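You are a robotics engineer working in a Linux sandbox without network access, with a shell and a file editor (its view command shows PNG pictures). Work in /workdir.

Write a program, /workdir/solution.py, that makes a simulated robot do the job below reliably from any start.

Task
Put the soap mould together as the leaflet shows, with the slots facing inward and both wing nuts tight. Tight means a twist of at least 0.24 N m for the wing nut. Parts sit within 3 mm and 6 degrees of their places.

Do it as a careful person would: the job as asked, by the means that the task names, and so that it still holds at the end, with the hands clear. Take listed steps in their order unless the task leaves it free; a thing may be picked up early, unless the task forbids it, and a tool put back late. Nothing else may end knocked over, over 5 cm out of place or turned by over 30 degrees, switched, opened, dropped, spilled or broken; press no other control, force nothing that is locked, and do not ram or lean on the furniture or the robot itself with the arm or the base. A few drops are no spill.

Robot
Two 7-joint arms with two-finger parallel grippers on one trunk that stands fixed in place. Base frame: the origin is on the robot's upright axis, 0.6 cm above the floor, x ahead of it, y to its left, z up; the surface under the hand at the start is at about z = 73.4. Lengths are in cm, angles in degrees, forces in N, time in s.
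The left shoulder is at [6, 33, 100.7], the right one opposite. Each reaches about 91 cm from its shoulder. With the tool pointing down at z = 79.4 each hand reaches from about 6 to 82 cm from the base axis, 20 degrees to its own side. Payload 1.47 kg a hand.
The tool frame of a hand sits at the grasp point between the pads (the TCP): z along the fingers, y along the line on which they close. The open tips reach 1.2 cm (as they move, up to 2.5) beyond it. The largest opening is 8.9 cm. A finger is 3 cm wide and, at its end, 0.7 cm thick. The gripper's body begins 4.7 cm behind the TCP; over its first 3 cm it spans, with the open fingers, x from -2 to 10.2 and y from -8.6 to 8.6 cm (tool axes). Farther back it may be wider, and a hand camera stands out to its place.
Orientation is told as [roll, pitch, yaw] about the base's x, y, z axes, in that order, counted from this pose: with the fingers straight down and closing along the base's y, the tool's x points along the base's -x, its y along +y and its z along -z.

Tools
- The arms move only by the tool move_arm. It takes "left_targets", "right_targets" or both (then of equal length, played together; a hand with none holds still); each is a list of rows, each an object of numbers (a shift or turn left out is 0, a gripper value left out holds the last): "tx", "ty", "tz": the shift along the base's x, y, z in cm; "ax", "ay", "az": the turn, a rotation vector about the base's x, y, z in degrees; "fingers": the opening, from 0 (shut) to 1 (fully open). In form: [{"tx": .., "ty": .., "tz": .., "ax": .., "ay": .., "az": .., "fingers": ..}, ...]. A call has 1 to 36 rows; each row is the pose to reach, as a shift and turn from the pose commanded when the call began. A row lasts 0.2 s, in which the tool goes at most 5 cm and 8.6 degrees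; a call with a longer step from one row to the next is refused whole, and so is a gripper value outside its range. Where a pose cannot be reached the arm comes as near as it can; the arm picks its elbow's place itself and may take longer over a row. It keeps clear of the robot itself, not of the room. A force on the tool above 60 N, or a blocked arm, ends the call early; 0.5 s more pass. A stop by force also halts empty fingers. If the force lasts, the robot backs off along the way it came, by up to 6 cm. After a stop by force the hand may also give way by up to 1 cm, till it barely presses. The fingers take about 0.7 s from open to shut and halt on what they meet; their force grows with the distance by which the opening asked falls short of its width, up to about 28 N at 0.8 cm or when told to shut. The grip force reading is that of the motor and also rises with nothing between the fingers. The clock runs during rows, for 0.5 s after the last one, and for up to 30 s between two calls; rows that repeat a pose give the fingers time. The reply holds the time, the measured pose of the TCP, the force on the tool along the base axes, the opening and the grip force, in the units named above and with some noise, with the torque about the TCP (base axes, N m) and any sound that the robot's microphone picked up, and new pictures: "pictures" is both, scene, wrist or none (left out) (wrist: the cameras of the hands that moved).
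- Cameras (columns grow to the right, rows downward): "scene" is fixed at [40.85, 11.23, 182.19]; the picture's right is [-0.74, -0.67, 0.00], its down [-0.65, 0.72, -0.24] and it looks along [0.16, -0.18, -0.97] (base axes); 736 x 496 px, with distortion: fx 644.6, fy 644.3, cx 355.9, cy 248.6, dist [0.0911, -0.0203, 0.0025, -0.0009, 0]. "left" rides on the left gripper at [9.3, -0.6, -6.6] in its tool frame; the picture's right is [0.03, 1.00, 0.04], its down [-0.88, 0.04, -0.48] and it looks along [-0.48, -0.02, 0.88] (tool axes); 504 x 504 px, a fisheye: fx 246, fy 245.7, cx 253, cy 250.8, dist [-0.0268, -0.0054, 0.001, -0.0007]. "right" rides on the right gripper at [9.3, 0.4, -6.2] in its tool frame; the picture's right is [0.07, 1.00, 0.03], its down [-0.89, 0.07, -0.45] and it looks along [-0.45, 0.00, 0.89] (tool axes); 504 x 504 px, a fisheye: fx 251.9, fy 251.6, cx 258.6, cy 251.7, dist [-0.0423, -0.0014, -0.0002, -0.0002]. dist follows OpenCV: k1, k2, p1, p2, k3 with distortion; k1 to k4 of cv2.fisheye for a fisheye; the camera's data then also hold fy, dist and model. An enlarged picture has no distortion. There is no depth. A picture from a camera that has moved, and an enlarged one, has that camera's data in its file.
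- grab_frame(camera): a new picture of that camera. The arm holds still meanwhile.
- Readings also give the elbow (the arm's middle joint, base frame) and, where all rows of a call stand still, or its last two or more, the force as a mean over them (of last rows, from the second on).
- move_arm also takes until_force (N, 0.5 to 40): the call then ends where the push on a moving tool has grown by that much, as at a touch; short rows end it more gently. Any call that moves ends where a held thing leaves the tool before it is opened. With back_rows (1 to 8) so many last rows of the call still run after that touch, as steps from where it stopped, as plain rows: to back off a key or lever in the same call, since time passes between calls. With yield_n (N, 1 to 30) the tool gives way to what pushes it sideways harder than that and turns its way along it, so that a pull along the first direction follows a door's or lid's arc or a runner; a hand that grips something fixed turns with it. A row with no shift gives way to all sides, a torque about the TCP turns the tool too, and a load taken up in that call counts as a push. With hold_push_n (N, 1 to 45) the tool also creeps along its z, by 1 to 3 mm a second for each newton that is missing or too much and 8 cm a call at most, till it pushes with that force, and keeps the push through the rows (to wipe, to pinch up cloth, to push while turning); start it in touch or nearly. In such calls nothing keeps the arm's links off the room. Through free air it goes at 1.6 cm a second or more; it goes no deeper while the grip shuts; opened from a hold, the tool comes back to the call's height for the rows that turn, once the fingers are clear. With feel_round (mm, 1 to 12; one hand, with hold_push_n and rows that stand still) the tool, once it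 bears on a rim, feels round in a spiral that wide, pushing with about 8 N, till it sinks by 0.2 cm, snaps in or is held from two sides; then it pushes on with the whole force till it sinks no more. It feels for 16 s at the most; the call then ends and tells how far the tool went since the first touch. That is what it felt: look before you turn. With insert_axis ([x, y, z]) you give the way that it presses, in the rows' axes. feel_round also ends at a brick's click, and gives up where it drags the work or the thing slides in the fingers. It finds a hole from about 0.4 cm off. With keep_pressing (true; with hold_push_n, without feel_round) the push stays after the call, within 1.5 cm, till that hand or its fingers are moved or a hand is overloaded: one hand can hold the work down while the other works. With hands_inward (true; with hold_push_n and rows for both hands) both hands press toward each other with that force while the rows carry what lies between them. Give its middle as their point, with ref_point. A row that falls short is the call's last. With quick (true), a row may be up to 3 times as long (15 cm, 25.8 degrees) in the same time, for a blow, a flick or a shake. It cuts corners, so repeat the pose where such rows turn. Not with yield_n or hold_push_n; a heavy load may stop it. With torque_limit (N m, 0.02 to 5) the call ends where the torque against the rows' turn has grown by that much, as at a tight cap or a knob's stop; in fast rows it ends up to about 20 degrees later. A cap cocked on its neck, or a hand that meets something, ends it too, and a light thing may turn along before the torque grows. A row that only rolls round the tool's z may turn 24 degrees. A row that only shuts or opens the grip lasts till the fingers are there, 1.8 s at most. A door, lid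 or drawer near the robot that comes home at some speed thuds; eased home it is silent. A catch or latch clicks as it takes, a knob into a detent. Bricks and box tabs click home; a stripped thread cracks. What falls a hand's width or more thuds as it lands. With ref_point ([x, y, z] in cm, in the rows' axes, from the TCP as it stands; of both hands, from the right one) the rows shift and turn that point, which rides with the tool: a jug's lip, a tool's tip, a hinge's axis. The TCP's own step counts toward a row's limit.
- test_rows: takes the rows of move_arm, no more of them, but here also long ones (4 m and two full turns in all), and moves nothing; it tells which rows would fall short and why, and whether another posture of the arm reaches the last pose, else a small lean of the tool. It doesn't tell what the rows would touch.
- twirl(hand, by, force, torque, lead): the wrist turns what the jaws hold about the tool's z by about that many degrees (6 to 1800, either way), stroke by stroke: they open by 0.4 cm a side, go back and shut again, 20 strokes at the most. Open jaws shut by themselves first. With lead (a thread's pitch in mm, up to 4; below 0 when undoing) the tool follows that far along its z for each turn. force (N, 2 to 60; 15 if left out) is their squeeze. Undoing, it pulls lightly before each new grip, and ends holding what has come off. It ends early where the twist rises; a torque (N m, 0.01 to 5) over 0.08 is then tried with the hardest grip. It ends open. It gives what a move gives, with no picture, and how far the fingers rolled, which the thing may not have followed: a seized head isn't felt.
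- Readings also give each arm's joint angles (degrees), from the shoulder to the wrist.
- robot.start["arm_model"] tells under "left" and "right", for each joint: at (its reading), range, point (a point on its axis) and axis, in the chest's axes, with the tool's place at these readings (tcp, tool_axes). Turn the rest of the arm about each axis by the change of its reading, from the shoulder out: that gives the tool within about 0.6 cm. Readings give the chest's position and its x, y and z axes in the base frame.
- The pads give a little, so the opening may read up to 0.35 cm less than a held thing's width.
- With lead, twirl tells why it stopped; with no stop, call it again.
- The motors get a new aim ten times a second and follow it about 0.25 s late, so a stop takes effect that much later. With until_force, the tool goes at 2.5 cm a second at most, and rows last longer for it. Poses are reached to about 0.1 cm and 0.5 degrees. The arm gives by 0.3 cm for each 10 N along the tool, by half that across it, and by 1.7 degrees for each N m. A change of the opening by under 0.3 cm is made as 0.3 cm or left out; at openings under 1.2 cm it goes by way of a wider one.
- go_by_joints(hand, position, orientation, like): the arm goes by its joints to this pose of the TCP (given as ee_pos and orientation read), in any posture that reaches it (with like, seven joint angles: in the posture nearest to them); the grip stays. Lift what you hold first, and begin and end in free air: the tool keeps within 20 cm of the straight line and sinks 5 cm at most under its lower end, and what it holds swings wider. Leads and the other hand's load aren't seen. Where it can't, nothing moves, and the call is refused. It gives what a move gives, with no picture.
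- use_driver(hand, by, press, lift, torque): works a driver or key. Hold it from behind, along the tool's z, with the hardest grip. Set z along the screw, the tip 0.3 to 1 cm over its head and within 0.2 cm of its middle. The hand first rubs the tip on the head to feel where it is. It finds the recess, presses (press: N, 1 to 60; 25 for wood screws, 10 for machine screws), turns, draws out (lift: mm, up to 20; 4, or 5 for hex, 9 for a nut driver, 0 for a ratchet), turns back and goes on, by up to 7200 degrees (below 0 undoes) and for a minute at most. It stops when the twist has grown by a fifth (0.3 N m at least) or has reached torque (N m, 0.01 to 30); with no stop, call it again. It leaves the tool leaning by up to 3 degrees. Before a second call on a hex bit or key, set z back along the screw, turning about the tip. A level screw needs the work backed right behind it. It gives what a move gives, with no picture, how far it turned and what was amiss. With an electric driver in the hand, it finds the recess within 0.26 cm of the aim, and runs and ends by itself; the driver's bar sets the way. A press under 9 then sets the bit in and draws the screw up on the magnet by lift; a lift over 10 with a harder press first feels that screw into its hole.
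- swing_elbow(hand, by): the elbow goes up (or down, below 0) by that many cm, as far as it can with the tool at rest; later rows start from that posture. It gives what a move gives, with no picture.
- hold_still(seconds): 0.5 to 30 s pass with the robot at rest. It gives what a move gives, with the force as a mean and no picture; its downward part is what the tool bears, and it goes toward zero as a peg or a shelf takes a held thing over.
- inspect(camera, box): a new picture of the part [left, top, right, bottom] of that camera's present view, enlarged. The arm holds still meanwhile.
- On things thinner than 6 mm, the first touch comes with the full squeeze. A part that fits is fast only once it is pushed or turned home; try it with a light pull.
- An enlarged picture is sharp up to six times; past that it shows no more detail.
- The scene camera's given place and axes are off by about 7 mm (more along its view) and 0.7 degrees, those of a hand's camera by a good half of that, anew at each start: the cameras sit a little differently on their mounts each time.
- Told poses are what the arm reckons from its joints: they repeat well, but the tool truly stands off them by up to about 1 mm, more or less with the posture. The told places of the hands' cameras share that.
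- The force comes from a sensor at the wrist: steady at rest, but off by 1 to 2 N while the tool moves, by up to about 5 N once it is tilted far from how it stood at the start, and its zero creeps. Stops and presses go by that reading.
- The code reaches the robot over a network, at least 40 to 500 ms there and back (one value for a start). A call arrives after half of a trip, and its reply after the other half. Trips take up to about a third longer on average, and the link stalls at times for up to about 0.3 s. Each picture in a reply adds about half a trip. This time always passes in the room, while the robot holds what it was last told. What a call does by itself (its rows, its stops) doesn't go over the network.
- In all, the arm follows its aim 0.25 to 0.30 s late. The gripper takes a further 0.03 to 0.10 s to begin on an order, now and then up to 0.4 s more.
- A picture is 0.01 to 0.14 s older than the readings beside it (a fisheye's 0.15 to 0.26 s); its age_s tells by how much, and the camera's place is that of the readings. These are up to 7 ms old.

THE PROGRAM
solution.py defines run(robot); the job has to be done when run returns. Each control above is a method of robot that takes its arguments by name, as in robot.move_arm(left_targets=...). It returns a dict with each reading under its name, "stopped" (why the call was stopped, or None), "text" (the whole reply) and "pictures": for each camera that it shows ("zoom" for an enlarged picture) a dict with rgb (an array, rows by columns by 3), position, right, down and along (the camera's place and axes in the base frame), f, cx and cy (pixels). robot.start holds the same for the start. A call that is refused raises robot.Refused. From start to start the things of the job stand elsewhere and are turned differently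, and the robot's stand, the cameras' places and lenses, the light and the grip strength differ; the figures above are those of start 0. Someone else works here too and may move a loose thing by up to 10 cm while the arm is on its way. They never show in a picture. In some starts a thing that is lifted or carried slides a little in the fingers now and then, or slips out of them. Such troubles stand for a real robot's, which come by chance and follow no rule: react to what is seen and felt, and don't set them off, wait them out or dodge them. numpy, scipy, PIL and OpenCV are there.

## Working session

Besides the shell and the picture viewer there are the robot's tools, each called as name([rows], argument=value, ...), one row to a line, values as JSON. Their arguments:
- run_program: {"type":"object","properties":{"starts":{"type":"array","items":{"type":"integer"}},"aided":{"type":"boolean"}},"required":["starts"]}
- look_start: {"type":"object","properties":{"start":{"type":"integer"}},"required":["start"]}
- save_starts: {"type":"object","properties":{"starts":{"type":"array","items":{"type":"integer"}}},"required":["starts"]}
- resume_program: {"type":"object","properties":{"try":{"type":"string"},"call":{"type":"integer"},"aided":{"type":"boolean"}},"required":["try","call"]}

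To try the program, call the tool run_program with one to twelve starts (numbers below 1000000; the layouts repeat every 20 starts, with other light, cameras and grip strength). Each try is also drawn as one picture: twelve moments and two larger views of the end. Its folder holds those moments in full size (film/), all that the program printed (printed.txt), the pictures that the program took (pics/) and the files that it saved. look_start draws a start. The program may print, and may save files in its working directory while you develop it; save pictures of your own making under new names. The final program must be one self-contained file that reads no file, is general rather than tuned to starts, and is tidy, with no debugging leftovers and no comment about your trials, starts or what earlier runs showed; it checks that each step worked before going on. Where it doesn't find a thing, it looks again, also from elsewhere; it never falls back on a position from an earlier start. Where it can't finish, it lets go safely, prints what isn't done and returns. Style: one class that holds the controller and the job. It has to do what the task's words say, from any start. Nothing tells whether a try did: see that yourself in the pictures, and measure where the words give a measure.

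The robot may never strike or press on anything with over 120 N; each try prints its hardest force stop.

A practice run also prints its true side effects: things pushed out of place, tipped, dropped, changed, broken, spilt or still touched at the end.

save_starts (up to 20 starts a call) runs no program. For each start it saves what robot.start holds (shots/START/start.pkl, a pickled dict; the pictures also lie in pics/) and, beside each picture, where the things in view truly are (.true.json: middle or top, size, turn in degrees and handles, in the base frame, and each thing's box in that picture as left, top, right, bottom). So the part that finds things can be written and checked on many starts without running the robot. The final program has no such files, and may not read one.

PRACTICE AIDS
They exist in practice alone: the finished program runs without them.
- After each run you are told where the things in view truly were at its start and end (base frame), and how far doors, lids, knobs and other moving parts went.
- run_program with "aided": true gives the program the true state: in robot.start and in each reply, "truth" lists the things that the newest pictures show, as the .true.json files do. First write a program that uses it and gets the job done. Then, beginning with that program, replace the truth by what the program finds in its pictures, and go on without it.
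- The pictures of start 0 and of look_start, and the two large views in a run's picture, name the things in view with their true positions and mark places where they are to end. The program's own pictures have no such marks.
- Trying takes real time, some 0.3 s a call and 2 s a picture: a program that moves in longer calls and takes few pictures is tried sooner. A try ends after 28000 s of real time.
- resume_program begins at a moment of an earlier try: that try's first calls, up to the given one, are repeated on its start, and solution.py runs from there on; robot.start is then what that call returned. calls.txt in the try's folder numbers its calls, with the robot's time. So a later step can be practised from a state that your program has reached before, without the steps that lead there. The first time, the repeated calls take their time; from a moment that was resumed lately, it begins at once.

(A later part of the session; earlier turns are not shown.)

```bash
cd /workdir && ls && wc -l src/* dev.py mock.py lib.py && cat build.sh && cat src/a_geom.py src/b_shapes.py
```

```text
__pycache__
build.sh
collect.py
dev.py
ed.py
lg.sh
lib.py
mk.sh
mock.py
mont.py
old
pics
runs
shm.py
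shots
solution.py
src
start0
sv.py
t1.py
t2.py
t3.py
tr.sh
v
x1.py
   102 src/a_geom.py
   215 src/b_shapes.py
   379 src/c_view.py
   207 src/d_arm.py
   263 src/e_motion.py
   251 src/f_find.py
   512 src/g_work.py
     2 src/z_run.py
    95 dev.py
    75 mock.py
    57 lib.py
  2158 total
#!/bin/bash
# build.sh [extra files]: dev build;  build.sh final: the clean program
cd /workdir
if [ "$1" = final ]; then cat src/[a-z]_*.py > solution.py; else cat src/[a-z]_*.py dev.py "$@" > solution.py; fi
python3 -m py_compile solution.py && date
"""Puts the soap mould together: boards, end boards, dividers, yokes and wing nuts, in the leaflet's order.

Things are found by fitting the edges of their models to pictures from the hand cameras.
Lengths are in cm and angles in degrees.
"""
from contextlib import contextmanager, suppress
from functools import lru_cache
from itertools import islice, product
from types import SimpleNamespace as Record

import cv2
import numpy as np
from scipy.ndimage import gaussian_filter1d, maximum_filter
from scipy.spatial import ConvexHull
from scipy.spatial.transform import Rotation

X, Y, Z = np.eye(3)
DOWN = np.diag([-1.0, 1.0, -1.0])


# ---------------------------------------------------------------- poses

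def turn(axis, degrees=1.0):
    """Rotation matrix about a unit axis, or by a rotation vector."""
    return cv2.Rodrigues(np.radians(np.asarray(axis, float) * degrees))[0]


def rotvec(rotation):
    return Rotation.from_matrix(rotation).as_rotvec(degrees=True)


def pose(position=(0, 0, 0), rotation=np.eye(3)):
    matrix = np.eye(4)
    matrix[:3, :3], matrix[:3, 3] = rotation, position
    return matrix


def inverse(frame):
    return pose(-frame[:3, :3].T @ frame[:3, 3], frame[:3, :3].T)


def carry(frame, points):
    """Points of a frame in its parent's axes."""
    return np.asarray(points, float) @ frame[:3, :3].T + frame[:3, 3]


def shifted(frame, shift):
    """The pose, shifted along its parent's axes."""
    return pose(frame[:3, 3] + shift, frame[:3, :3])


def nudged(frame, step):
    """The pose after a step (shift and rotation vector) in its own axes."""
    return frame @ pose(step[:3], turn(step[3:]))


def between(one, other, share):
    """The pose so far along the way from one pose to the other."""
    step = inverse(one) @ other
    return nudged(one, share * np.r_[step[:3, 3], rotvec(step[:3, :3])])


def gap(one, other):
    """Distance and angle between two poses."""
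    cosine = (np.trace(one[:3, :3].T @ other[:3, :3]) - 1) / 2
    return norm(one[:3, 3] - other[:3, 3]), np.degrees(np.arccos(np.clip(cosine, -1, 1)))


def norm(vectors):
    return np.sqrt(np.square(vectors).sum(-1))


def unit(vectors):
    return vectors / np.maximum(norm(vectors), 1e-12)[..., None]


def heading(vectors):
    return np.degrees(np.arctan2(vectors[..., 1], vectors[..., 0]))


def angle(one, other):
    return np.degrees(np.arccos(np.clip(unit(one) @ unit(other), -1, 1)))


def swing(one, other):
    """The shortest rotation vector that takes one direction to the other."""
    return unit(np.cross(one, other)) * angle(one, other)


def footprint(frame):
    """The pose's place and turn as seen from above."""
    return pose((*frame[:2, 3], 0), turn(Z, heading(frame[:3, 0])))


def wrapped(degrees):
    return (degrees + 180) % 360 - 180


def without(things, *left_out):
    return [thing for thing in things if not any(thing is other for other in left_out)]


# ---------------------------------------------------------------- shapes

EDGE_STEP = 0.06
BASE_TOP, GROOVE_FLOOR, GROOVE_Y, STUD_X, STUD_TOP = 2.2, 1.4, 3.35, 13.95, 9.8
BOARD_HEIGHT, END_X, DIVIDER_X = 5.9, 11.95, 5.8
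BOARD_TOP = GROOVE_FLOOR + BOARD_HEIGHT
YOKE_FEET, YOKE_HEIGHT = 1.2, 2.4
WING = [(0.55, 0.25), (1.28, 0.51), (1.87, 1.39), (1.77, 2.16), (1.1, 2.15), (0.55, 1.03)]


def both(half):
    return -half, half


def block(xs, ys, zs, top=0.0, corner=0.0):
    """Corner points of a box, with chamfers round its top and down its corners."""
    points = []
    for (z, inset), (x, sx), (y, sy) in product([(zs[0], 0), (zs[1] - top, 0), (zs[1], top)],
                                                [(min(xs), 1), (max(xs), -1)], [(min(ys), 1), (max(ys), -1)]):
        points += [(x + sx * (inset + corner), y + sy * inset, z), (x + sx * inset, y + sy * (inset + corner), z)]
    return points


def lathe(profile, x=0.0, phase=0.0):
    """Corner points of an upright body of revolution, from (radius, height) pairs."""
    return [(x + r * np.cos(a), r * np.sin(a), z) for r, z in profile for a in (np.arange(16) + phase) * np.pi / 8]


def pieces_of(kind):
    """Convex pieces of a thing at its nominal size; the origin is the middle of its foot."""
    sides = (-1, 1)
    if kind == "base":
        rim = dict(zs=(0.5, BASE_TOP), top=0.1, corner=0.3)
        stud = [(0.3, STUD_TOP - 1.8), (0.3, STUD_TOP - 0.1), (0.2, STUD_TOP)]
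        return ([block(both(16.5), both(5.75), (0, GROOVE_FLOOR), corner=0.3),
                 block(both(16.2), both(2.7), (0.5, BASE_TOP), top=0.1)]
                + [block(both(16.5), (4.0 * s, 5.75 * s), **rim) for s in sides]
                + [block((15.25 * s, 16.5 * s), both(5.75), **rim) for s in sides]
                + [lathe(stud, STUD_X * s) for s in sides]
                + [lathe([(0.26, 1), (0.26, STUD_TOP - 1.8)], STUD_X * s) for s in sides])
    if kind == "board":
        cuts = [0.2, DIVIDER_X - 0.2, DIVIDER_X + 0.2, END_X - 0.55, END_X + 0.55, 15.2]
        return ([block(both(15.2), (-0.6, 0.2), (0, BOARD_HEIGHT), top=0.09)]
                + [block(s * np.array(cuts[k:k + 2]), (-0.1, 0.6), (0, BOARD_HEIGHT), top=0.09)
                   for s in sides for k in (0, 2, 4)])
    if kind == "end board":
        return [block(both(0.5), both(3.1), (0, 5.0), top=0.08)]
    if kind == "divider":
        return [block(both(0.15), both(3.1), (0, 5.0)), block(both(0.15), both(1.7), (1, 6.8))]
    if kind == "yoke":
        return ([block(both(1.1), both(5.1), (YOKE_FEET, YOKE_HEIGHT), top=0.1, corner=0.2)]
                + [block(both(1.05), (4.05 * s, 5.0 * s), (0, YOKE_FEET + 0.1)) for s in sides])
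    if kind == "wing nut":
        return ([lathe([(0.75, 0), (0.79, 0.04), (0.79, 0.96), (0.75, 1.0)], phase=0.5)]
                + [[(s * x, y, z) for x, z in WING for y in both(0.15)] for s in sides])
    if kind == "plate rack":
        return [block(both(10), both(4.5), (0, 2.4), top=0.1, corner=0.2)]
    if kind == "board rack":
        return ([block(both(7), both(1.2), (0, 0.8))]
                + [block((5.75 * s, 8.25 * s), both(5), (0, 0.8)) for s in sides]
                + [block((5.75 * s, 8.25 * s), ys, (0, 2.4), top=0.08)
                   for s in sides for ys in ((-5, -3.48), both(2.12), (3.48, 5))])
    if kind == "finger":
        knuckle = [(0.3, -3.7), (1.25, -2.8), (4.2, -6.0), (4.2, -8.0), (0.3, -8.0)]
        return [block(both(1.58), (0, 0.72), (-3.7, 0.06), top=0.05), block(both(1.58), (0.3, 1.25), (-4.5, -1.55)),
                [(x, y, z) for x in both(1.7) for y, z in knuckle]]
    if kind == "palm":
        return [block(both(2.4), both(4.9), (-8, -4.7)) + block(both(3.8), both(5.2), (-17, -8))]
    if kind == "cuff":
        camera = [(8.1, -5.7), (10.5, -7.0), (11.8, -9.5), (4.7, -18), (3.5, -16)]
        return [[(x, y, z) for x, z in camera for y in both(2.8)], block((-6.3, -3), both(2), (-17, -8.3)),
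                block(both(4.8), both(4.8), (-31, -16), corner=2.8)]
    if kind == "forearm":
        return [block(both(5.5), both(5.5), (-6, 41), corner=3.2)]
    raise KeyError(kind)


def depth(shape, points):
    """How far points lie inside a shape (above 0) or, at least, outside it (below 0)."""
    return -np.min([(points @ planes[:, :3].T + planes[:, 3]).max(1) for planes in shape.planes], axis=0)


def edge_rows(hull, step):
    """Rows of point, tangent and the two face normals along the edges of a convex hull."""
    edges = {}
    for face, corners in enumerate(hull.simplices):
        for k, other in enumerate(hull.neighbors[face]):
            normals = hull.equations[[face, other], :3]
            if normals[0] @ normals[1] < 0.9999:
                edges[tuple(sorted(np.delete(corners, k)))] = normals.ravel()
    for ends, normals in edges.items():
        a, b = hull.points[list(ends)]
        count = max(1, int(norm(b - a) / step))
        along = (np.arange(count)[:, None] + 0.5) / count
        yield np.hstack([a + along * (b - a), np.tile(np.r_[unit(b - a), normals], (count, 1))])


def ring_rows(radius, height, facing):
    """The same rows for the rim of an upright hole."""
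    angles = np.arange(0, 2 * np.pi, EDGE_STEP / radius)
    cos, sin, one = np.cos(angles), np.sin(angles), np.ones_like(angles)
    return np.c_[radius * cos, radius * sin, height * one, -sin, cos, 0 * one,
                 0 * one, 0 * one, facing * one, -cos, -sin, 0 * one]


def make_shape(pieces):
    """A union of convex pieces; its skin is a set of points along all their edges."""
    hulls = [ConvexHull(piece) for piece in pieces]
    corners = np.vstack([hull.points[hull.vertices] for hull in hulls])
    low, high = corners.min(0), corners.max(0)
    skin = np.vstack([corners] + [rows[:, :3] for hull in hulls for rows in edge_rows(hull, 0.35)])
    return Record(hulls=hulls, planes=[np.unique(hull.equations.round(7), axis=0) for hull in hulls], skin=skin,
                  corners=corners, low=low, high=high, box=np.array(list(product(*zip(low, high)))),
                  middle=(low + high) / 2, radius=norm(high - low) / 2)


@lru_cache(None)
def shape_of(kind):
    return make_shape(pieces_of(kind))


@lru_cache(None)
def edges_of(kind):
    """Closely spaced points on the edges that a thing can show: not those inside it or on its flat seams.

    Within the outline a blunt edge never shows, and a chamfer's upper edge only from the chamfer's side (aspect).
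    """
    shape = shape_of(kind)
    rows = np.vstack([rows for hull in shape.hulls for rows in edge_rows(hull, EDGE_STEP)])
    across = np.cross(rows[:, 3:6], rows[:, 6:9])
    filled = sum(depth(shape, rows[:, :3] + 0.01 * (np.cos(a) * rows[:, 6:9] + np.sin(a) * across)) > -1e-4
                 for a in (np.arange(36) + 0.25) * np.pi / 18)
    holes = {"yoke": [(0.47, YOKE_HEIGHT, 1)], "wing nut": [(0.33, 0, -1), (0.33, 1.0, 1)]}.get(kind, [])
    rows = np.vstack([rows[(filled != 18) & (filled < 35)]] + [ring_rows(*hole) for hole in holes])
    normals = rows[:, 6:].reshape(-1, 2, 3)
    bluntness, aspects = normals.prod(1).sum(1), normals.sum(1)
    aspects[(bluntness > 0.6) & (aspects[:, 2] > 1.5), 2] = 0
    aspects[bluntness > 0.85] = 0
    return Record(points=rows[:, :3], tangents=rows[:, 3:6], normals=normals, aspects=aspects,
                  rank=np.arange(len(rows)) * 0.6180339887 % 1)


@lru_cache(None)
def filling_of(kind):
    """Points spread through the inside of a thing."""
    shape = shape_of(kind)
    points = np.random.default_rng(0).uniform(shape.low, shape.high, (4000, 3))
    return points[depth(shape, points) > 0.08][:150]


# ---------------------------------------------------------------- things

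def make_thing(kind, frame, scale=1.0, shape=None):
    """A thing. At rest it has the tilt and height of the pose rest or, on a carrier, the pose home in its axes."""
    return Record(kind=kind, shape=shape or shape_of(kind), frame=frame, scale=scale, rest=frame,
                  carrier=None, home=None, seat=None)


def moved(thing, frame):
    """A copy of the thing at another pose."""
    return Record(**{**vars(thing), "frame": frame})


def outward(thing, points):
    """Points of a thing's model in the base frame."""
    return carry(thing.frame, np.asarray(points, float) * thing.scale)


def inward(thing, points):
    return (points - thing.frame[:3, 3]) @ thing.frame[:3, :3] / thing.scale


def middle(thing):
    return outward(thing, thing.shape.middle)


def corners(things):
    return np.vstack([outward(thing, thing.shape.corners) for thing in things])


def hides(thing, points, eye, margin=-0.012):
    """Whether the thing, grown by the margin, lies between each point and the eye."""
    shape, points = thing.shape, inward(thing, points)
    rays = inward(thing, eye) - points
    share = np.clip(((shape.middle - points) * rays).sum(1) / (rays * rays).sum(1), 0, 1)
    near = np.flatnonzero(norm(points + share[:, None] * rays - shape.middle) < shape.radius + margin + 0.1)
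    hidden = np.zeros(len(points), bool)
    for planes in shape.planes:
        if not len(near):
            break
        rate = rays[near] @ planes[:, :3].T
        rate[np.abs(rate) < 1e-9] = 1e-9
        cross = (margin - points[near] @ planes[:, :3].T - planes[:, 3]) / rate
        hit = np.where(rate < 0, cross, 0).max(1) < np.where(rate > 0, cross, 1).min(1).clip(None, 1)
        hidden[near[hit]] = True
        near = near[~hit]
    return hidden


def touches(one, other, margin):
    """Whether two things come nearer to each other than the margin."""
    for a, b in ((one, other), (other, one)):
        box = inward(b, outward(a, a.shape.box))
        if (box.min(0) > b.shape.high + margin).any() or (box.max(0) < b.shape.low - margin).any():
            return False
    return any(reaches(b, outward(a, a.shape.skin), margin) for a, b in ((one, other), (other, one)))


def reaches(thing, points, margin):
    """Whether the thing comes nearer to any of the points than the margin."""
    points = inward(thing, points)
    points = points[((points > thing.shape.low - margin) & (points < thing.shape.high + margin)).all(1)]
    return len(points) > 0 and depth(thing.shape, points).max() > -margin
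```

```bash
cd /workdir && cat src/c_view.py
```

```text
# ---------------------------------------------------------------- pictures

MOUNT_SPREAD = np.array([0.4, 0.4, 0.4, 0.45, 0.45, 0.45])
STANCE_SPREAD = np.array([0.04, 0.04, 0.04, 0.06, 0.06, 0.06])
SEARCH_CELL, CHART_CELL = 0.2, 0.5


def camera_pose(picture):
    u, _, vt = np.linalg.svd(np.c_[picture["right"], picture["down"], picture["along"]])
    return pose(picture["position"], u @ vt)


def make_lens(picture):
    return Record(size=np.array(np.shape(picture["rgb"])[1::-1]), centre=np.array([picture["cx"], picture["cy"]]),
                  focal=np.array([picture["f"], picture.get("fy", picture["f"])]),
                  fisheye=picture["dist"] if picture.get("model") == "fisheye" else None)


def make_stance(told, rig, blinds):
    """Where a hand's camera stood: its told pose, the arm's error there, and what blocked its sight."""
    return Record(told=told, mount=rig.mount, blue=rig.blue, slack=np.zeros(6), blinds=blinds)


def make_view(picture, stance):
    rgb = np.asarray(picture["rgb"], np.float32)
    return Record(lens=make_lens(picture), stance=stance, tones=np.log(cv2.GaussianBlur(rgb, (0, 0), 0.7) + 25))


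def stances_of(views):
    return list({id(view.stance): view.stance for view in views}.values())


def eye_of(stance):
    return nudged(stance.told, stance.mount + stance.slack)


def project(lens, eye, points):
    """Pixels of points in the base frame, for a camera at that pose."""
    local = (points - eye[:3, 3]) @ eye[:3, :3]
    if lens.fisheye is None:
        gain = 1 / np.maximum(local[..., 2], 1e-3)
    else:
        radius = np.maximum(norm(local[..., :2]), 1e-9)
        theta = np.minimum(np.arctan2(radius, local[..., 2]), 1.3)
        gain = theta * np.polyval(np.r_[lens.fisheye[::-1], 1], theta ** 2) / radius
    return local[..., :2] * gain[..., None] * lens.focal + lens.centre


def shows(lens, pixels):
    inside = ((pixels > 4) & (pixels < lens.size - 5)).all(-1)
    return inside if lens.fisheye is None else inside & (norm(pixels - lens.centre) < 0.48 * lens.size[0])


def box_round(lens, eye, points):
    """The box of a fisheye picture whose undistorted enlargement just holds the points."""
    local = carry(inverse(eye), points)
    flat = (local[:, :2] / np.maximum(local[:, 2:], 1e-3)).clip(-1.1, 1.1)
    centre, half = (flat.min(0) + flat.max(0)) / 2, max(0.53 * np.ptp(flat, axis=0).max(), 0.17)
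    square = np.array([(*(centre + offset), 1) for offset in product(both(half), repeat=2)])
    pixels = project(lens, np.eye(4), square).clip(0, lens.size - 1)
    return [float(edge) for edge in (max(pixels[:2, 0]), max(pixels[::2, 1]), min(pixels[2:, 0]), min(pixels[1::2, 1]))]


def sample(image, pixels):
    pixels = np.clip(pixels, -1e4, 1e4).astype(np.float32)
    return cv2.remap(image, pixels[..., 0], pixels[..., 1], cv2.INTER_LINEAR, borderMode=cv2.BORDER_REPLICATE)


def facing(thing, eye):
    """Which of a thing's edge points would be drawn as seen from a point, were nothing in the way."""
    edges = edges_of(thing.kind)
    rays = inward(thing, eye) - edges.points
    faces = (edges.normals * rays[:, None]).sum(2) > 0
    return np.where(faces.all(1), (edges.aspects * rays).sum(1) > 0, faces.any(1))


def outline(view, thing, scenery, spacing=6.0):
    """Points and tangents, in the model's axes, of the thing's edges that a view shows, so many pixels apart."""
    edges, eye = edges_of(thing.kind), eye_of(view.stance)
    index = np.flatnonzero(facing(thing, eye[:3, 3]))
    pixels = project(view.lens, eye, outward(thing, edges.points[index]))
    ahead = project(view.lens, eye, outward(thing, edges.points[index] + EDGE_STEP * edges.tangents[index]))
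    index = index[shows(view.lens, pixels) & (edges.rank[index] < norm(ahead - pixels) / spacing)]
    screens = [(other, -0.012) for other in [thing] + without(scenery, thing)]
    for other, margin in screens + [(blind, 0.1) for blind in view.stance.blinds]:
        if len(index):
            index = index[~hides(other, outward(thing, edges.points[index]), eye[:3, 3], margin)]
    return edges.points[index], edges.tangents[index]


def parallax(view, thing, frame):
    """How far, across the lines of sight, a thing's corners would seem to move if it took another pose."""
    eye, places = eye_of(view.stance)[:3, 3], corners([thing])
    return norm(np.cross(corners([moved(thing, frame)]) - places, unit(places - eye))).mean()


def make_match(view, thing, scenery, doubt):
    """The picture edges that lie near a thing's edges, which may be off by about so many cm."""
    points, tangents = outline(view, thing, scenery)
    if not len(points):
        return None
    eye, places = eye_of(view.stance), outward(thing, points)
    pixels = project(view.lens, eye, places)
    along = unit(project(view.lens, eye, outward(thing, points + 0.01 * tangents)) - pixels)
    normals = along[:, ::-1] * [1, -1]
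    sigma = np.clip(doubt * view.lens.focal[0] / np.median(norm(places - eye[:3, 3])), 0.9, 40)
    offsets = np.arange(-int(2.5 * sigma) - 4, int(2.5 * sigma) + 5)
    lines = pixels[:, None] + offsets[:, None] * normals[:, None]
    profiles = np.array([sample(view.tones, lines + k * along[:, None]) for k in (-3, -1.5, 0, 1.5, 3)])
    slopes = gaussian_filter1d(profiles, 0.7, axis=2, order=1, mode="nearest")
    slope, drift = norm(slopes.mean(0)), norm(slopes[0] + slopes[1] - slopes[3] - slopes[4]) / 4
    before, here, after = slope[:, :-2], slope[:, 1:-1], slope[:, 2:]
    peaks = np.where((here >= before) & (here > after), here - 0.5 * drift[:, 1:-1], 0).clip(0)
    tops = offsets[1:-1] + np.clip(0.5 * (before - after) / np.minimum(before - 2 * here + after, -1e-9), -0.5, 0.5)
    best = np.argsort(-peaks, axis=1)[:, :6]
    peaks = np.take_along_axis(peaks, best, 1)
    return Record(view=view, thing=thing, points=points, pixels=pixels, normals=normals, sigma=sigma,
                  offsets=np.take_along_axis(tops, best, 1), strengths=peaks ** 2 / (peaks ** 2 + 0.05 ** 2))


def residuals(match, eye):
    """For a match's points: their places, how far off their picture edges they are, weights and gradients."""
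    places = outward(match.thing, match.points)
    probes = project(match.view.lens, eye, places + 1e-3 * np.eye(4, 3, -1)[:, None])
    probes = ((probes - match.pixels) * match.normals).sum(2)
    errors = probes[0][:, None] - match.offsets
    votes = match.strengths * np.exp(-0.5 * (errors / match.sigma) ** 2)
    total, match.support, match.gradients = votes.sum(1), votes.max(1), (probes[1:] - probes[0]).T / 1e-3
    weights = total / (total + 0.3) / (2 * match.sigma) ** 2
    return places, (votes * errors).sum(1) / (total + 1e-9), weights, match.gradients


def support_of(matches):
    """From 0 to 1: how well edges are borne out, on the whole and across the direction in which they are least."""
    ways = np.vstack([np.eye(3)] + [unit(match.gradients) for match in matches])
    support = np.concatenate([np.zeros(3)] + [match.support for match in matches])
    support[:3] = support.mean()
    least = np.linalg.eigvals(np.linalg.solve(ways.T @ ways, ways.T @ (ways * support[:, None]))).real.min()
    return np.sqrt(support.mean() * max(least, 0)) * min(1, len(support) / 30)


def leverage(frame, places, gradients):
    """How residuals change with a step of the frame that their points ride on."""
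    gradients, arms = gradients @ frame[:3, :3], (places - frame[:3, 3]) @ frame[:3, :3]
    return np.c_[gradients, np.radians(np.cross(arms, gradients))]


def group(things, spread, frame=None):
    """Things that move as one, by about this spread of shifts and turns along the frame's axes."""
    frame = pose(middle(things[0])) if frame is None else frame
    return Record(things=things, spread=np.asarray(spread, float), frame=frame, step=np.zeros(6))


def fit(views, groups, scenery, doubt, cameras=(), rescale=False):
    """Moves the groups till their edges lie on the views' edges, and tells how well they then do.

    Corrections of cameras, given with their spreads, are found along with that, and the things' size, if asked.
    """
    stances, growth = stances_of(views), np.zeros(1)
    unknowns = [(each.step, each.spread) for each in groups] + list(cameras) + [(growth, [0.05])] * rescale
    slots = {id(values): 6 * k + np.arange(len(values)) for k, (values, _) in enumerate(unknowns)}
    prior = np.concatenate([spread for _, spread in unknowns]) ** -2.0
    things = [(thing, each) for each in groups for thing in each.things]
    scenery = without(scenery, *(thing for thing, _ in things)) + [thing for thing, _ in things]
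    for sigma in np.geomspace(doubt, 0.02, 2 + int(np.log(doubt / 0.02) / 0.6)):
        matches = [(make_match(view, thing, scenery, sigma), each) for view in views for thing, each in things]
        matches = [(match, each) for match, each in matches if match]
        for _ in range(5):
            normal, pull = np.diag(prior), prior * np.concatenate([values for values, _ in unknowns])
            eyes = {id(stance): eye_of(stance) for stance in stances}
            for match, each in matches:
                stance = match.view.stance
                places, errors, weights, gradients = residuals(match, eyes[id(stance)])
                of_eye = -leverage(eyes[id(stance)], places, gradients)
                of_size = (gradients * (places - each.frame[:3, 3])).sum(1, keepdims=True)
                parts = [(slots[id(values)], columns) for values, columns in
                         ((each.step, leverage(each.frame, places, gradients)), (stance.mount, of_eye),
                          (stance.slack, of_eye), (growth, of_size)) if id(values) in slots]
                index, jacobian = np.concatenate([p[0] for p in parts]), np.hstack([p[1] for p in parts])
                normal[np.ix_(index, index)] += jacobian.T @ (jacobian * weights[:, None])
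                pull[index] += jacobian.T @ (weights * errors)
            steps = -1.3 * np.linalg.solve(normal, pull)
            for values, _ in unknowns:
                values += steps[slots[id(values)]]
            factor = 1 + steps[-1] if rescale else 1
            for each in groups:
                before, each.frame = inverse(each.frame), nudged(each.frame, steps[slots[id(each.step)]])
                for thing in each.things:
                    local = before @ thing.frame
                    thing.frame = each.frame @ pose(local[:3, 3] * factor, local[:3, :3])
                    thing.scale *= factor
    return support_of([match for match, _ in matches])


def from_above(view, xs, ys, height):
    """The view's tones on a level grid, and which cells it shows."""
    grid = np.stack(np.meshgrid(xs, ys, [height], indexing="ij"), -1)[:, :, 0]
    pixels = project(view.lens, eye_of(view.stance), grid)
    return sample(view.tones, pixels), shows(view.lens, pixels)


def edge_maps(view, xs, ys, height):
    """For twelve directions: how much each cell of a level grid looks like an edge across that direction."""
    tones, shown = from_above(view, xs, ys, height)
    tones = cv2.GaussianBlur(tones, (0, 0), 0.6)
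    dx, dy = np.gradient(tones, axis=(0, 1))
    xx, xy, yy = (cv2.GaussianBlur((a * b).sum(2), (0, 0), 0.8) for a, b in ((dx, dx), (dx, dy), (dy, dy)))
    sharpness = np.hypot(xx - yy, 2 * xy)
    strength, direction = shown * sharpness / (xx + yy + 0.06 ** 2), np.arctan2(2 * xy, xx - yy)
    return np.array([strength * np.cos(direction - k * np.pi / 6).clip(0) ** 2 for k in range(12)], np.float32)


def standing_out(maps):
    return np.array([each - 0.7 * cv2.blur(each, (13, 13)) for each in maps])


def sketch(view, things):
    """A view like this one that shows nothing but the edges of known things."""
    lines = np.zeros(view.tones.shape, np.float32)
    for thing in things:
        points = outward(thing, outline(view, thing, things, 0.1)[0])
        columns, rows = np.round(project(view.lens, eye_of(view.stance), points)).astype(int).T
        lines[rows, columns] = 4
    return Record(lens=view.lens, stance=view.stance, tones=cv2.GaussianBlur(lines, (0, 0), 1.2))


def top_edges(thing, things, steepest):
    """Places and tangents, in no order, of a thing's edges that show from well above."""
    edges = edges_of(thing.kind)
    places, along = outward(thing, edges.points), edges.tangents @ thing.frame[:3, :3].T
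    index = np.flatnonzero(facing(thing, middle(thing) + 300 * Z) & (np.abs(along[:, 2]) < steepest))
    for other, side in product(things, (X, -X, Y, -Y)):
        index = index[~hides(other, places[index], middle(thing) + 300 * Z + 120 * side)]
    return np.c_[places, along][index[np.argsort(edges.rank[index])]]


def stamp(edges, yaw):
    """The direction and the cell that each edge point falls on after a turn about the vertical."""
    ways = np.round((heading(edges[:, 3:]) + 90 + yaw) / 15) % 12
    return np.c_[ways, np.round(edges[:, :3] @ turn(Z, yaw)[:2].T / SEARCH_CELL)].astype(int).tolist()


def search_grid(centre, half, radius):
    """The lines of a square grid with a rim for things of that radius, the rim's cells and the square's."""
    rim, size = int(radius / SEARCH_CELL) + 2, int(2 * half / SEARCH_CELL)
    xs, ys = (start - half + SEARCH_CELL * np.arange(-rim, size + rim) for start in centre[:2])
    return xs, ys, rim, size


def search(view, things, centre, half, sweep, count):
    """The likeliest shifts and turns over the table for things that are given standing at x = y = 0."""
    edges = np.vstack([top_edges(thing, things, 0.5)[:120 // len(things) + 10] for thing in things])
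    levels = np.round((edges[:, 2] - edges[:, 2].max()) / 0.5) * 0.5 + edges[:, 2].max() - 0.05
    radius = norm(edges[:, :2]).max()
    xs, ys, rim, size = search_grid(centre, half, radius)
    maps = {level: standing_out(edge_maps(view, xs, ys, level)) for level in set(levels)}
    best, best_turn = np.full((size, size), -1e9, np.float32), np.zeros((size, size))
    for yaw in np.arange(0, sweep, min(8.0, np.degrees(0.4 / radius))):
        total = np.zeros((size, size), np.float32)
        for level, (way, i, j) in zip(levels, stamp(edges, yaw)):
            total += maps[level][way, rim + i:rim + i + size, rim + j:rim + j + size]
        best_turn[total > best] = yaw
        np.maximum(best, total, out=best)
    peaks = np.argwhere(best == maximum_filter(best, 9))
    peaks = peaks[np.argsort(-best[tuple(peaks.T)])[:count]]
    return [pose((xs[i + rim], ys[j + rim], 0), turn(Z, best_turn[i, j])) for i, j in peaks]


def search_in_space(views, tilted, known, centre, half):
    """Copies of a thing at the shifts, turns and heights where edges that no known thing explains fit it best.

    The thing is given in many tilts, each touching the table at x = y = 0. The likeliest copies come first.
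    """
    xs, ys, rim, size = search_grid(centre, half, 1.1 * tilted[0].shape.radius)
    table, sketches = corners(tilted[:1])[:, 2].min(), [sketch(view, known) for view in views]
    space = np.zeros((12, 50, len(xs), len(ys)), np.int16)
    for level in range(27):
        fresh = [edge_maps(view, xs, ys, table + level / 2) * (1 - 1.3 * edge_maps(drawn, xs, ys, table + level / 2)).clip(0.2)
                 for view, drawn in zip(views, sketches)]
        space[:, level] = 100 * standing_out(np.mean(fresh, axis=0))
    found = []
    for thing in tilted:
        edges = top_edges(thing, [thing], 0.8)
        worth, edges = len(edges) ** 0.3, edges[:50]
        levels = np.round(2 * (edges[:, 2] - table)).astype(int).clip(0, 33).tolist()
        for yaw in np.arange(0, 360, min(12.0, np.degrees(0.6 / norm(edges[:, :2]).max()))):
            total = np.zeros((9, size, size), np.int16)
            for level, (way, i, j) in zip(levels, stamp(edges, yaw)):
                total += space[way, level:level + 17:2, rim + i:rim + i + size, rim + j:rim + j + size]
            lift, i, j = np.unravel_index(total.argmax(), total.shape)
            frame = pose((xs[i + rim], ys[j + rim], lift), turn(Z, yaw)) @ thing.frame
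            found.append((worth * total[lift, i, j] / len(edges), moved(thing, frame)))
    return [thing for _, thing in sorted(found, key=lambda each: -each[0])]


def blueness(tones):
    return tones[..., 2:] - tones[..., :2]


def is_table(view, tones):
    """Which tones have about the blue that the table has for this view's camera."""
    return (blueness(tones) > np.maximum(view.stance.blue - (0.2, 0.15), (0.05, 0.02))).all(-1)


def tones_at(view, points, scenery):
    """The view's tones at points, and which of the points it shows."""
    eye = eye_of(view.stance)
    pixels = project(view.lens, eye, points)
    shown = shows(view.lens, pixels)
    for other in scenery + view.stance.blinds:
        shown &= ~hides(other, points, eye[:3, 3])
    return sample(view.tones, pixels[None])[0], shown


def solidity(views, things, scenery):
    """The share of the things' bodies in place of which the views show no table."""
    points = np.vstack([outward(thing, filling_of(thing.kind)) for thing in things])
    seen = np.concatenate([~is_table(view, tones[shown]) for view in views
                           for tones, shown in [tones_at(view, points, without(scenery, *things))]])
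    return seen.sum() / max(1, len(seen))


def face_slots(views, board, scenery):
    """Turns a board's model round if the views show the slots' notches on its other side."""
    slots = np.array([0, *both(DIVIDER_X), *both(END_X)])
    points = [(x + aside, y, BOARD_HEIGHT) for y, aside, x in product(both(0.4), (0, -1.1, 1.1), slots)]
    contrast = np.zeros(2)
    for view in views:
        tones, shown = tones_at(view, outward(board, points), without(scenery, board))
        tones = tones.reshape(2, 3, -1, 3)
        contrast += norm(tones[:, :1] - tones[:, 1:]).min(1) @ shown.reshape(6, -1).all(0)
    if contrast[0] > contrast[1]:
        board.frame = board.frame @ pose(rotation=turn(Z, 180))
        if board.carrier:
            board.home = board.home @ pose(rotation=turn(Z, 180))


def morphed(mask, operation, size):
    return cv2.morphologyEx(mask.astype(np.uint8), operation, np.ones((size, size), np.uint8))


def biggest_patch(mask):
    """The convex outline of the biggest patch in a mask, as a contour."""
    contours = cv2.findContours(mask, cv2.RETR_EXTERNAL, cv2.CHAIN_APPROX_SIMPLE)[0]
    if not contours:
        raise RuntimeError("the table and the leaflet are not in sight")
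    return cv2.approxPolyDP(cv2.convexHull(max(contours, key=cv2.contourArea)), 3, True)[:, 0]


def chart_of(views, table):
    """A map of the table: its outline, the leaflet's, and how much bare table lies round each cell."""
    xs, ys = np.arange(10, 108, CHART_CELL), np.arange(-70, 70, CHART_CELL)
    bare, white, inside = np.zeros((3, len(xs), len(ys)), np.uint8)
    for view in views:
        tones, shown = from_above(view, xs, ys, table)
        blue = shown & is_table(view, tones)
        if blue.any():
            bare |= blue
            white |= shown & (np.ptp(tones, axis=2) < 0.27) & (tones.mean(2) > np.median(tones[blue].mean(1)) + 0.1)
    white = morphed(morphed(white, cv2.MORPH_CLOSE, 5) > bare, cv2.MORPH_OPEN, 13)
    bare = morphed(morphed(bare, cv2.MORPH_OPEN, 5), cv2.MORPH_CLOSE, 11)
    edge = biggest_patch(bare)
    cv2.fillConvexPoly(inside, edge, 1)
    room = cv2.distanceTransform(np.pad(bare & inside, 1), cv2.DIST_L2, 3)[1:-1, 1:-1] * CHART_CELL
    edge, leaflet = (np.c_[xs[cells[:, 1]], ys[cells[:, 0]]] for cells in (edge, biggest_patch(white & inside)))
    return Record(xs=xs, ys=ys, room=room, edge=edge.astype(np.float32), leaflet=leaflet)


def leaflet_on(chart, table):
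    """A wedge round the leaflet, which leans back from the front edge of the white patch."""
    hull = chart.leaflet
    ends = max(zip(hull, np.roll(hull, 1, 0)), key=lambda e: min(abs(e[0] - e[1])[1], 38) - 0.5 * (e[0] + e[1])[0])
    a, b = sorted(ends, key=lambda end: end[1])
    half, height = norm(b - a) / 2 + 1, 29.5
    wedge = [(x, y, z) for x, z in ((-0.3, 0), (0.42 * height, height), (22, 0)) for y in both(half)]
    frame = pose((*(a + b) / 2, table), turn(Z, heading(b - a) - 90))
    return make_thing("leaflet", frame, shape=make_shape([wedge]))
```

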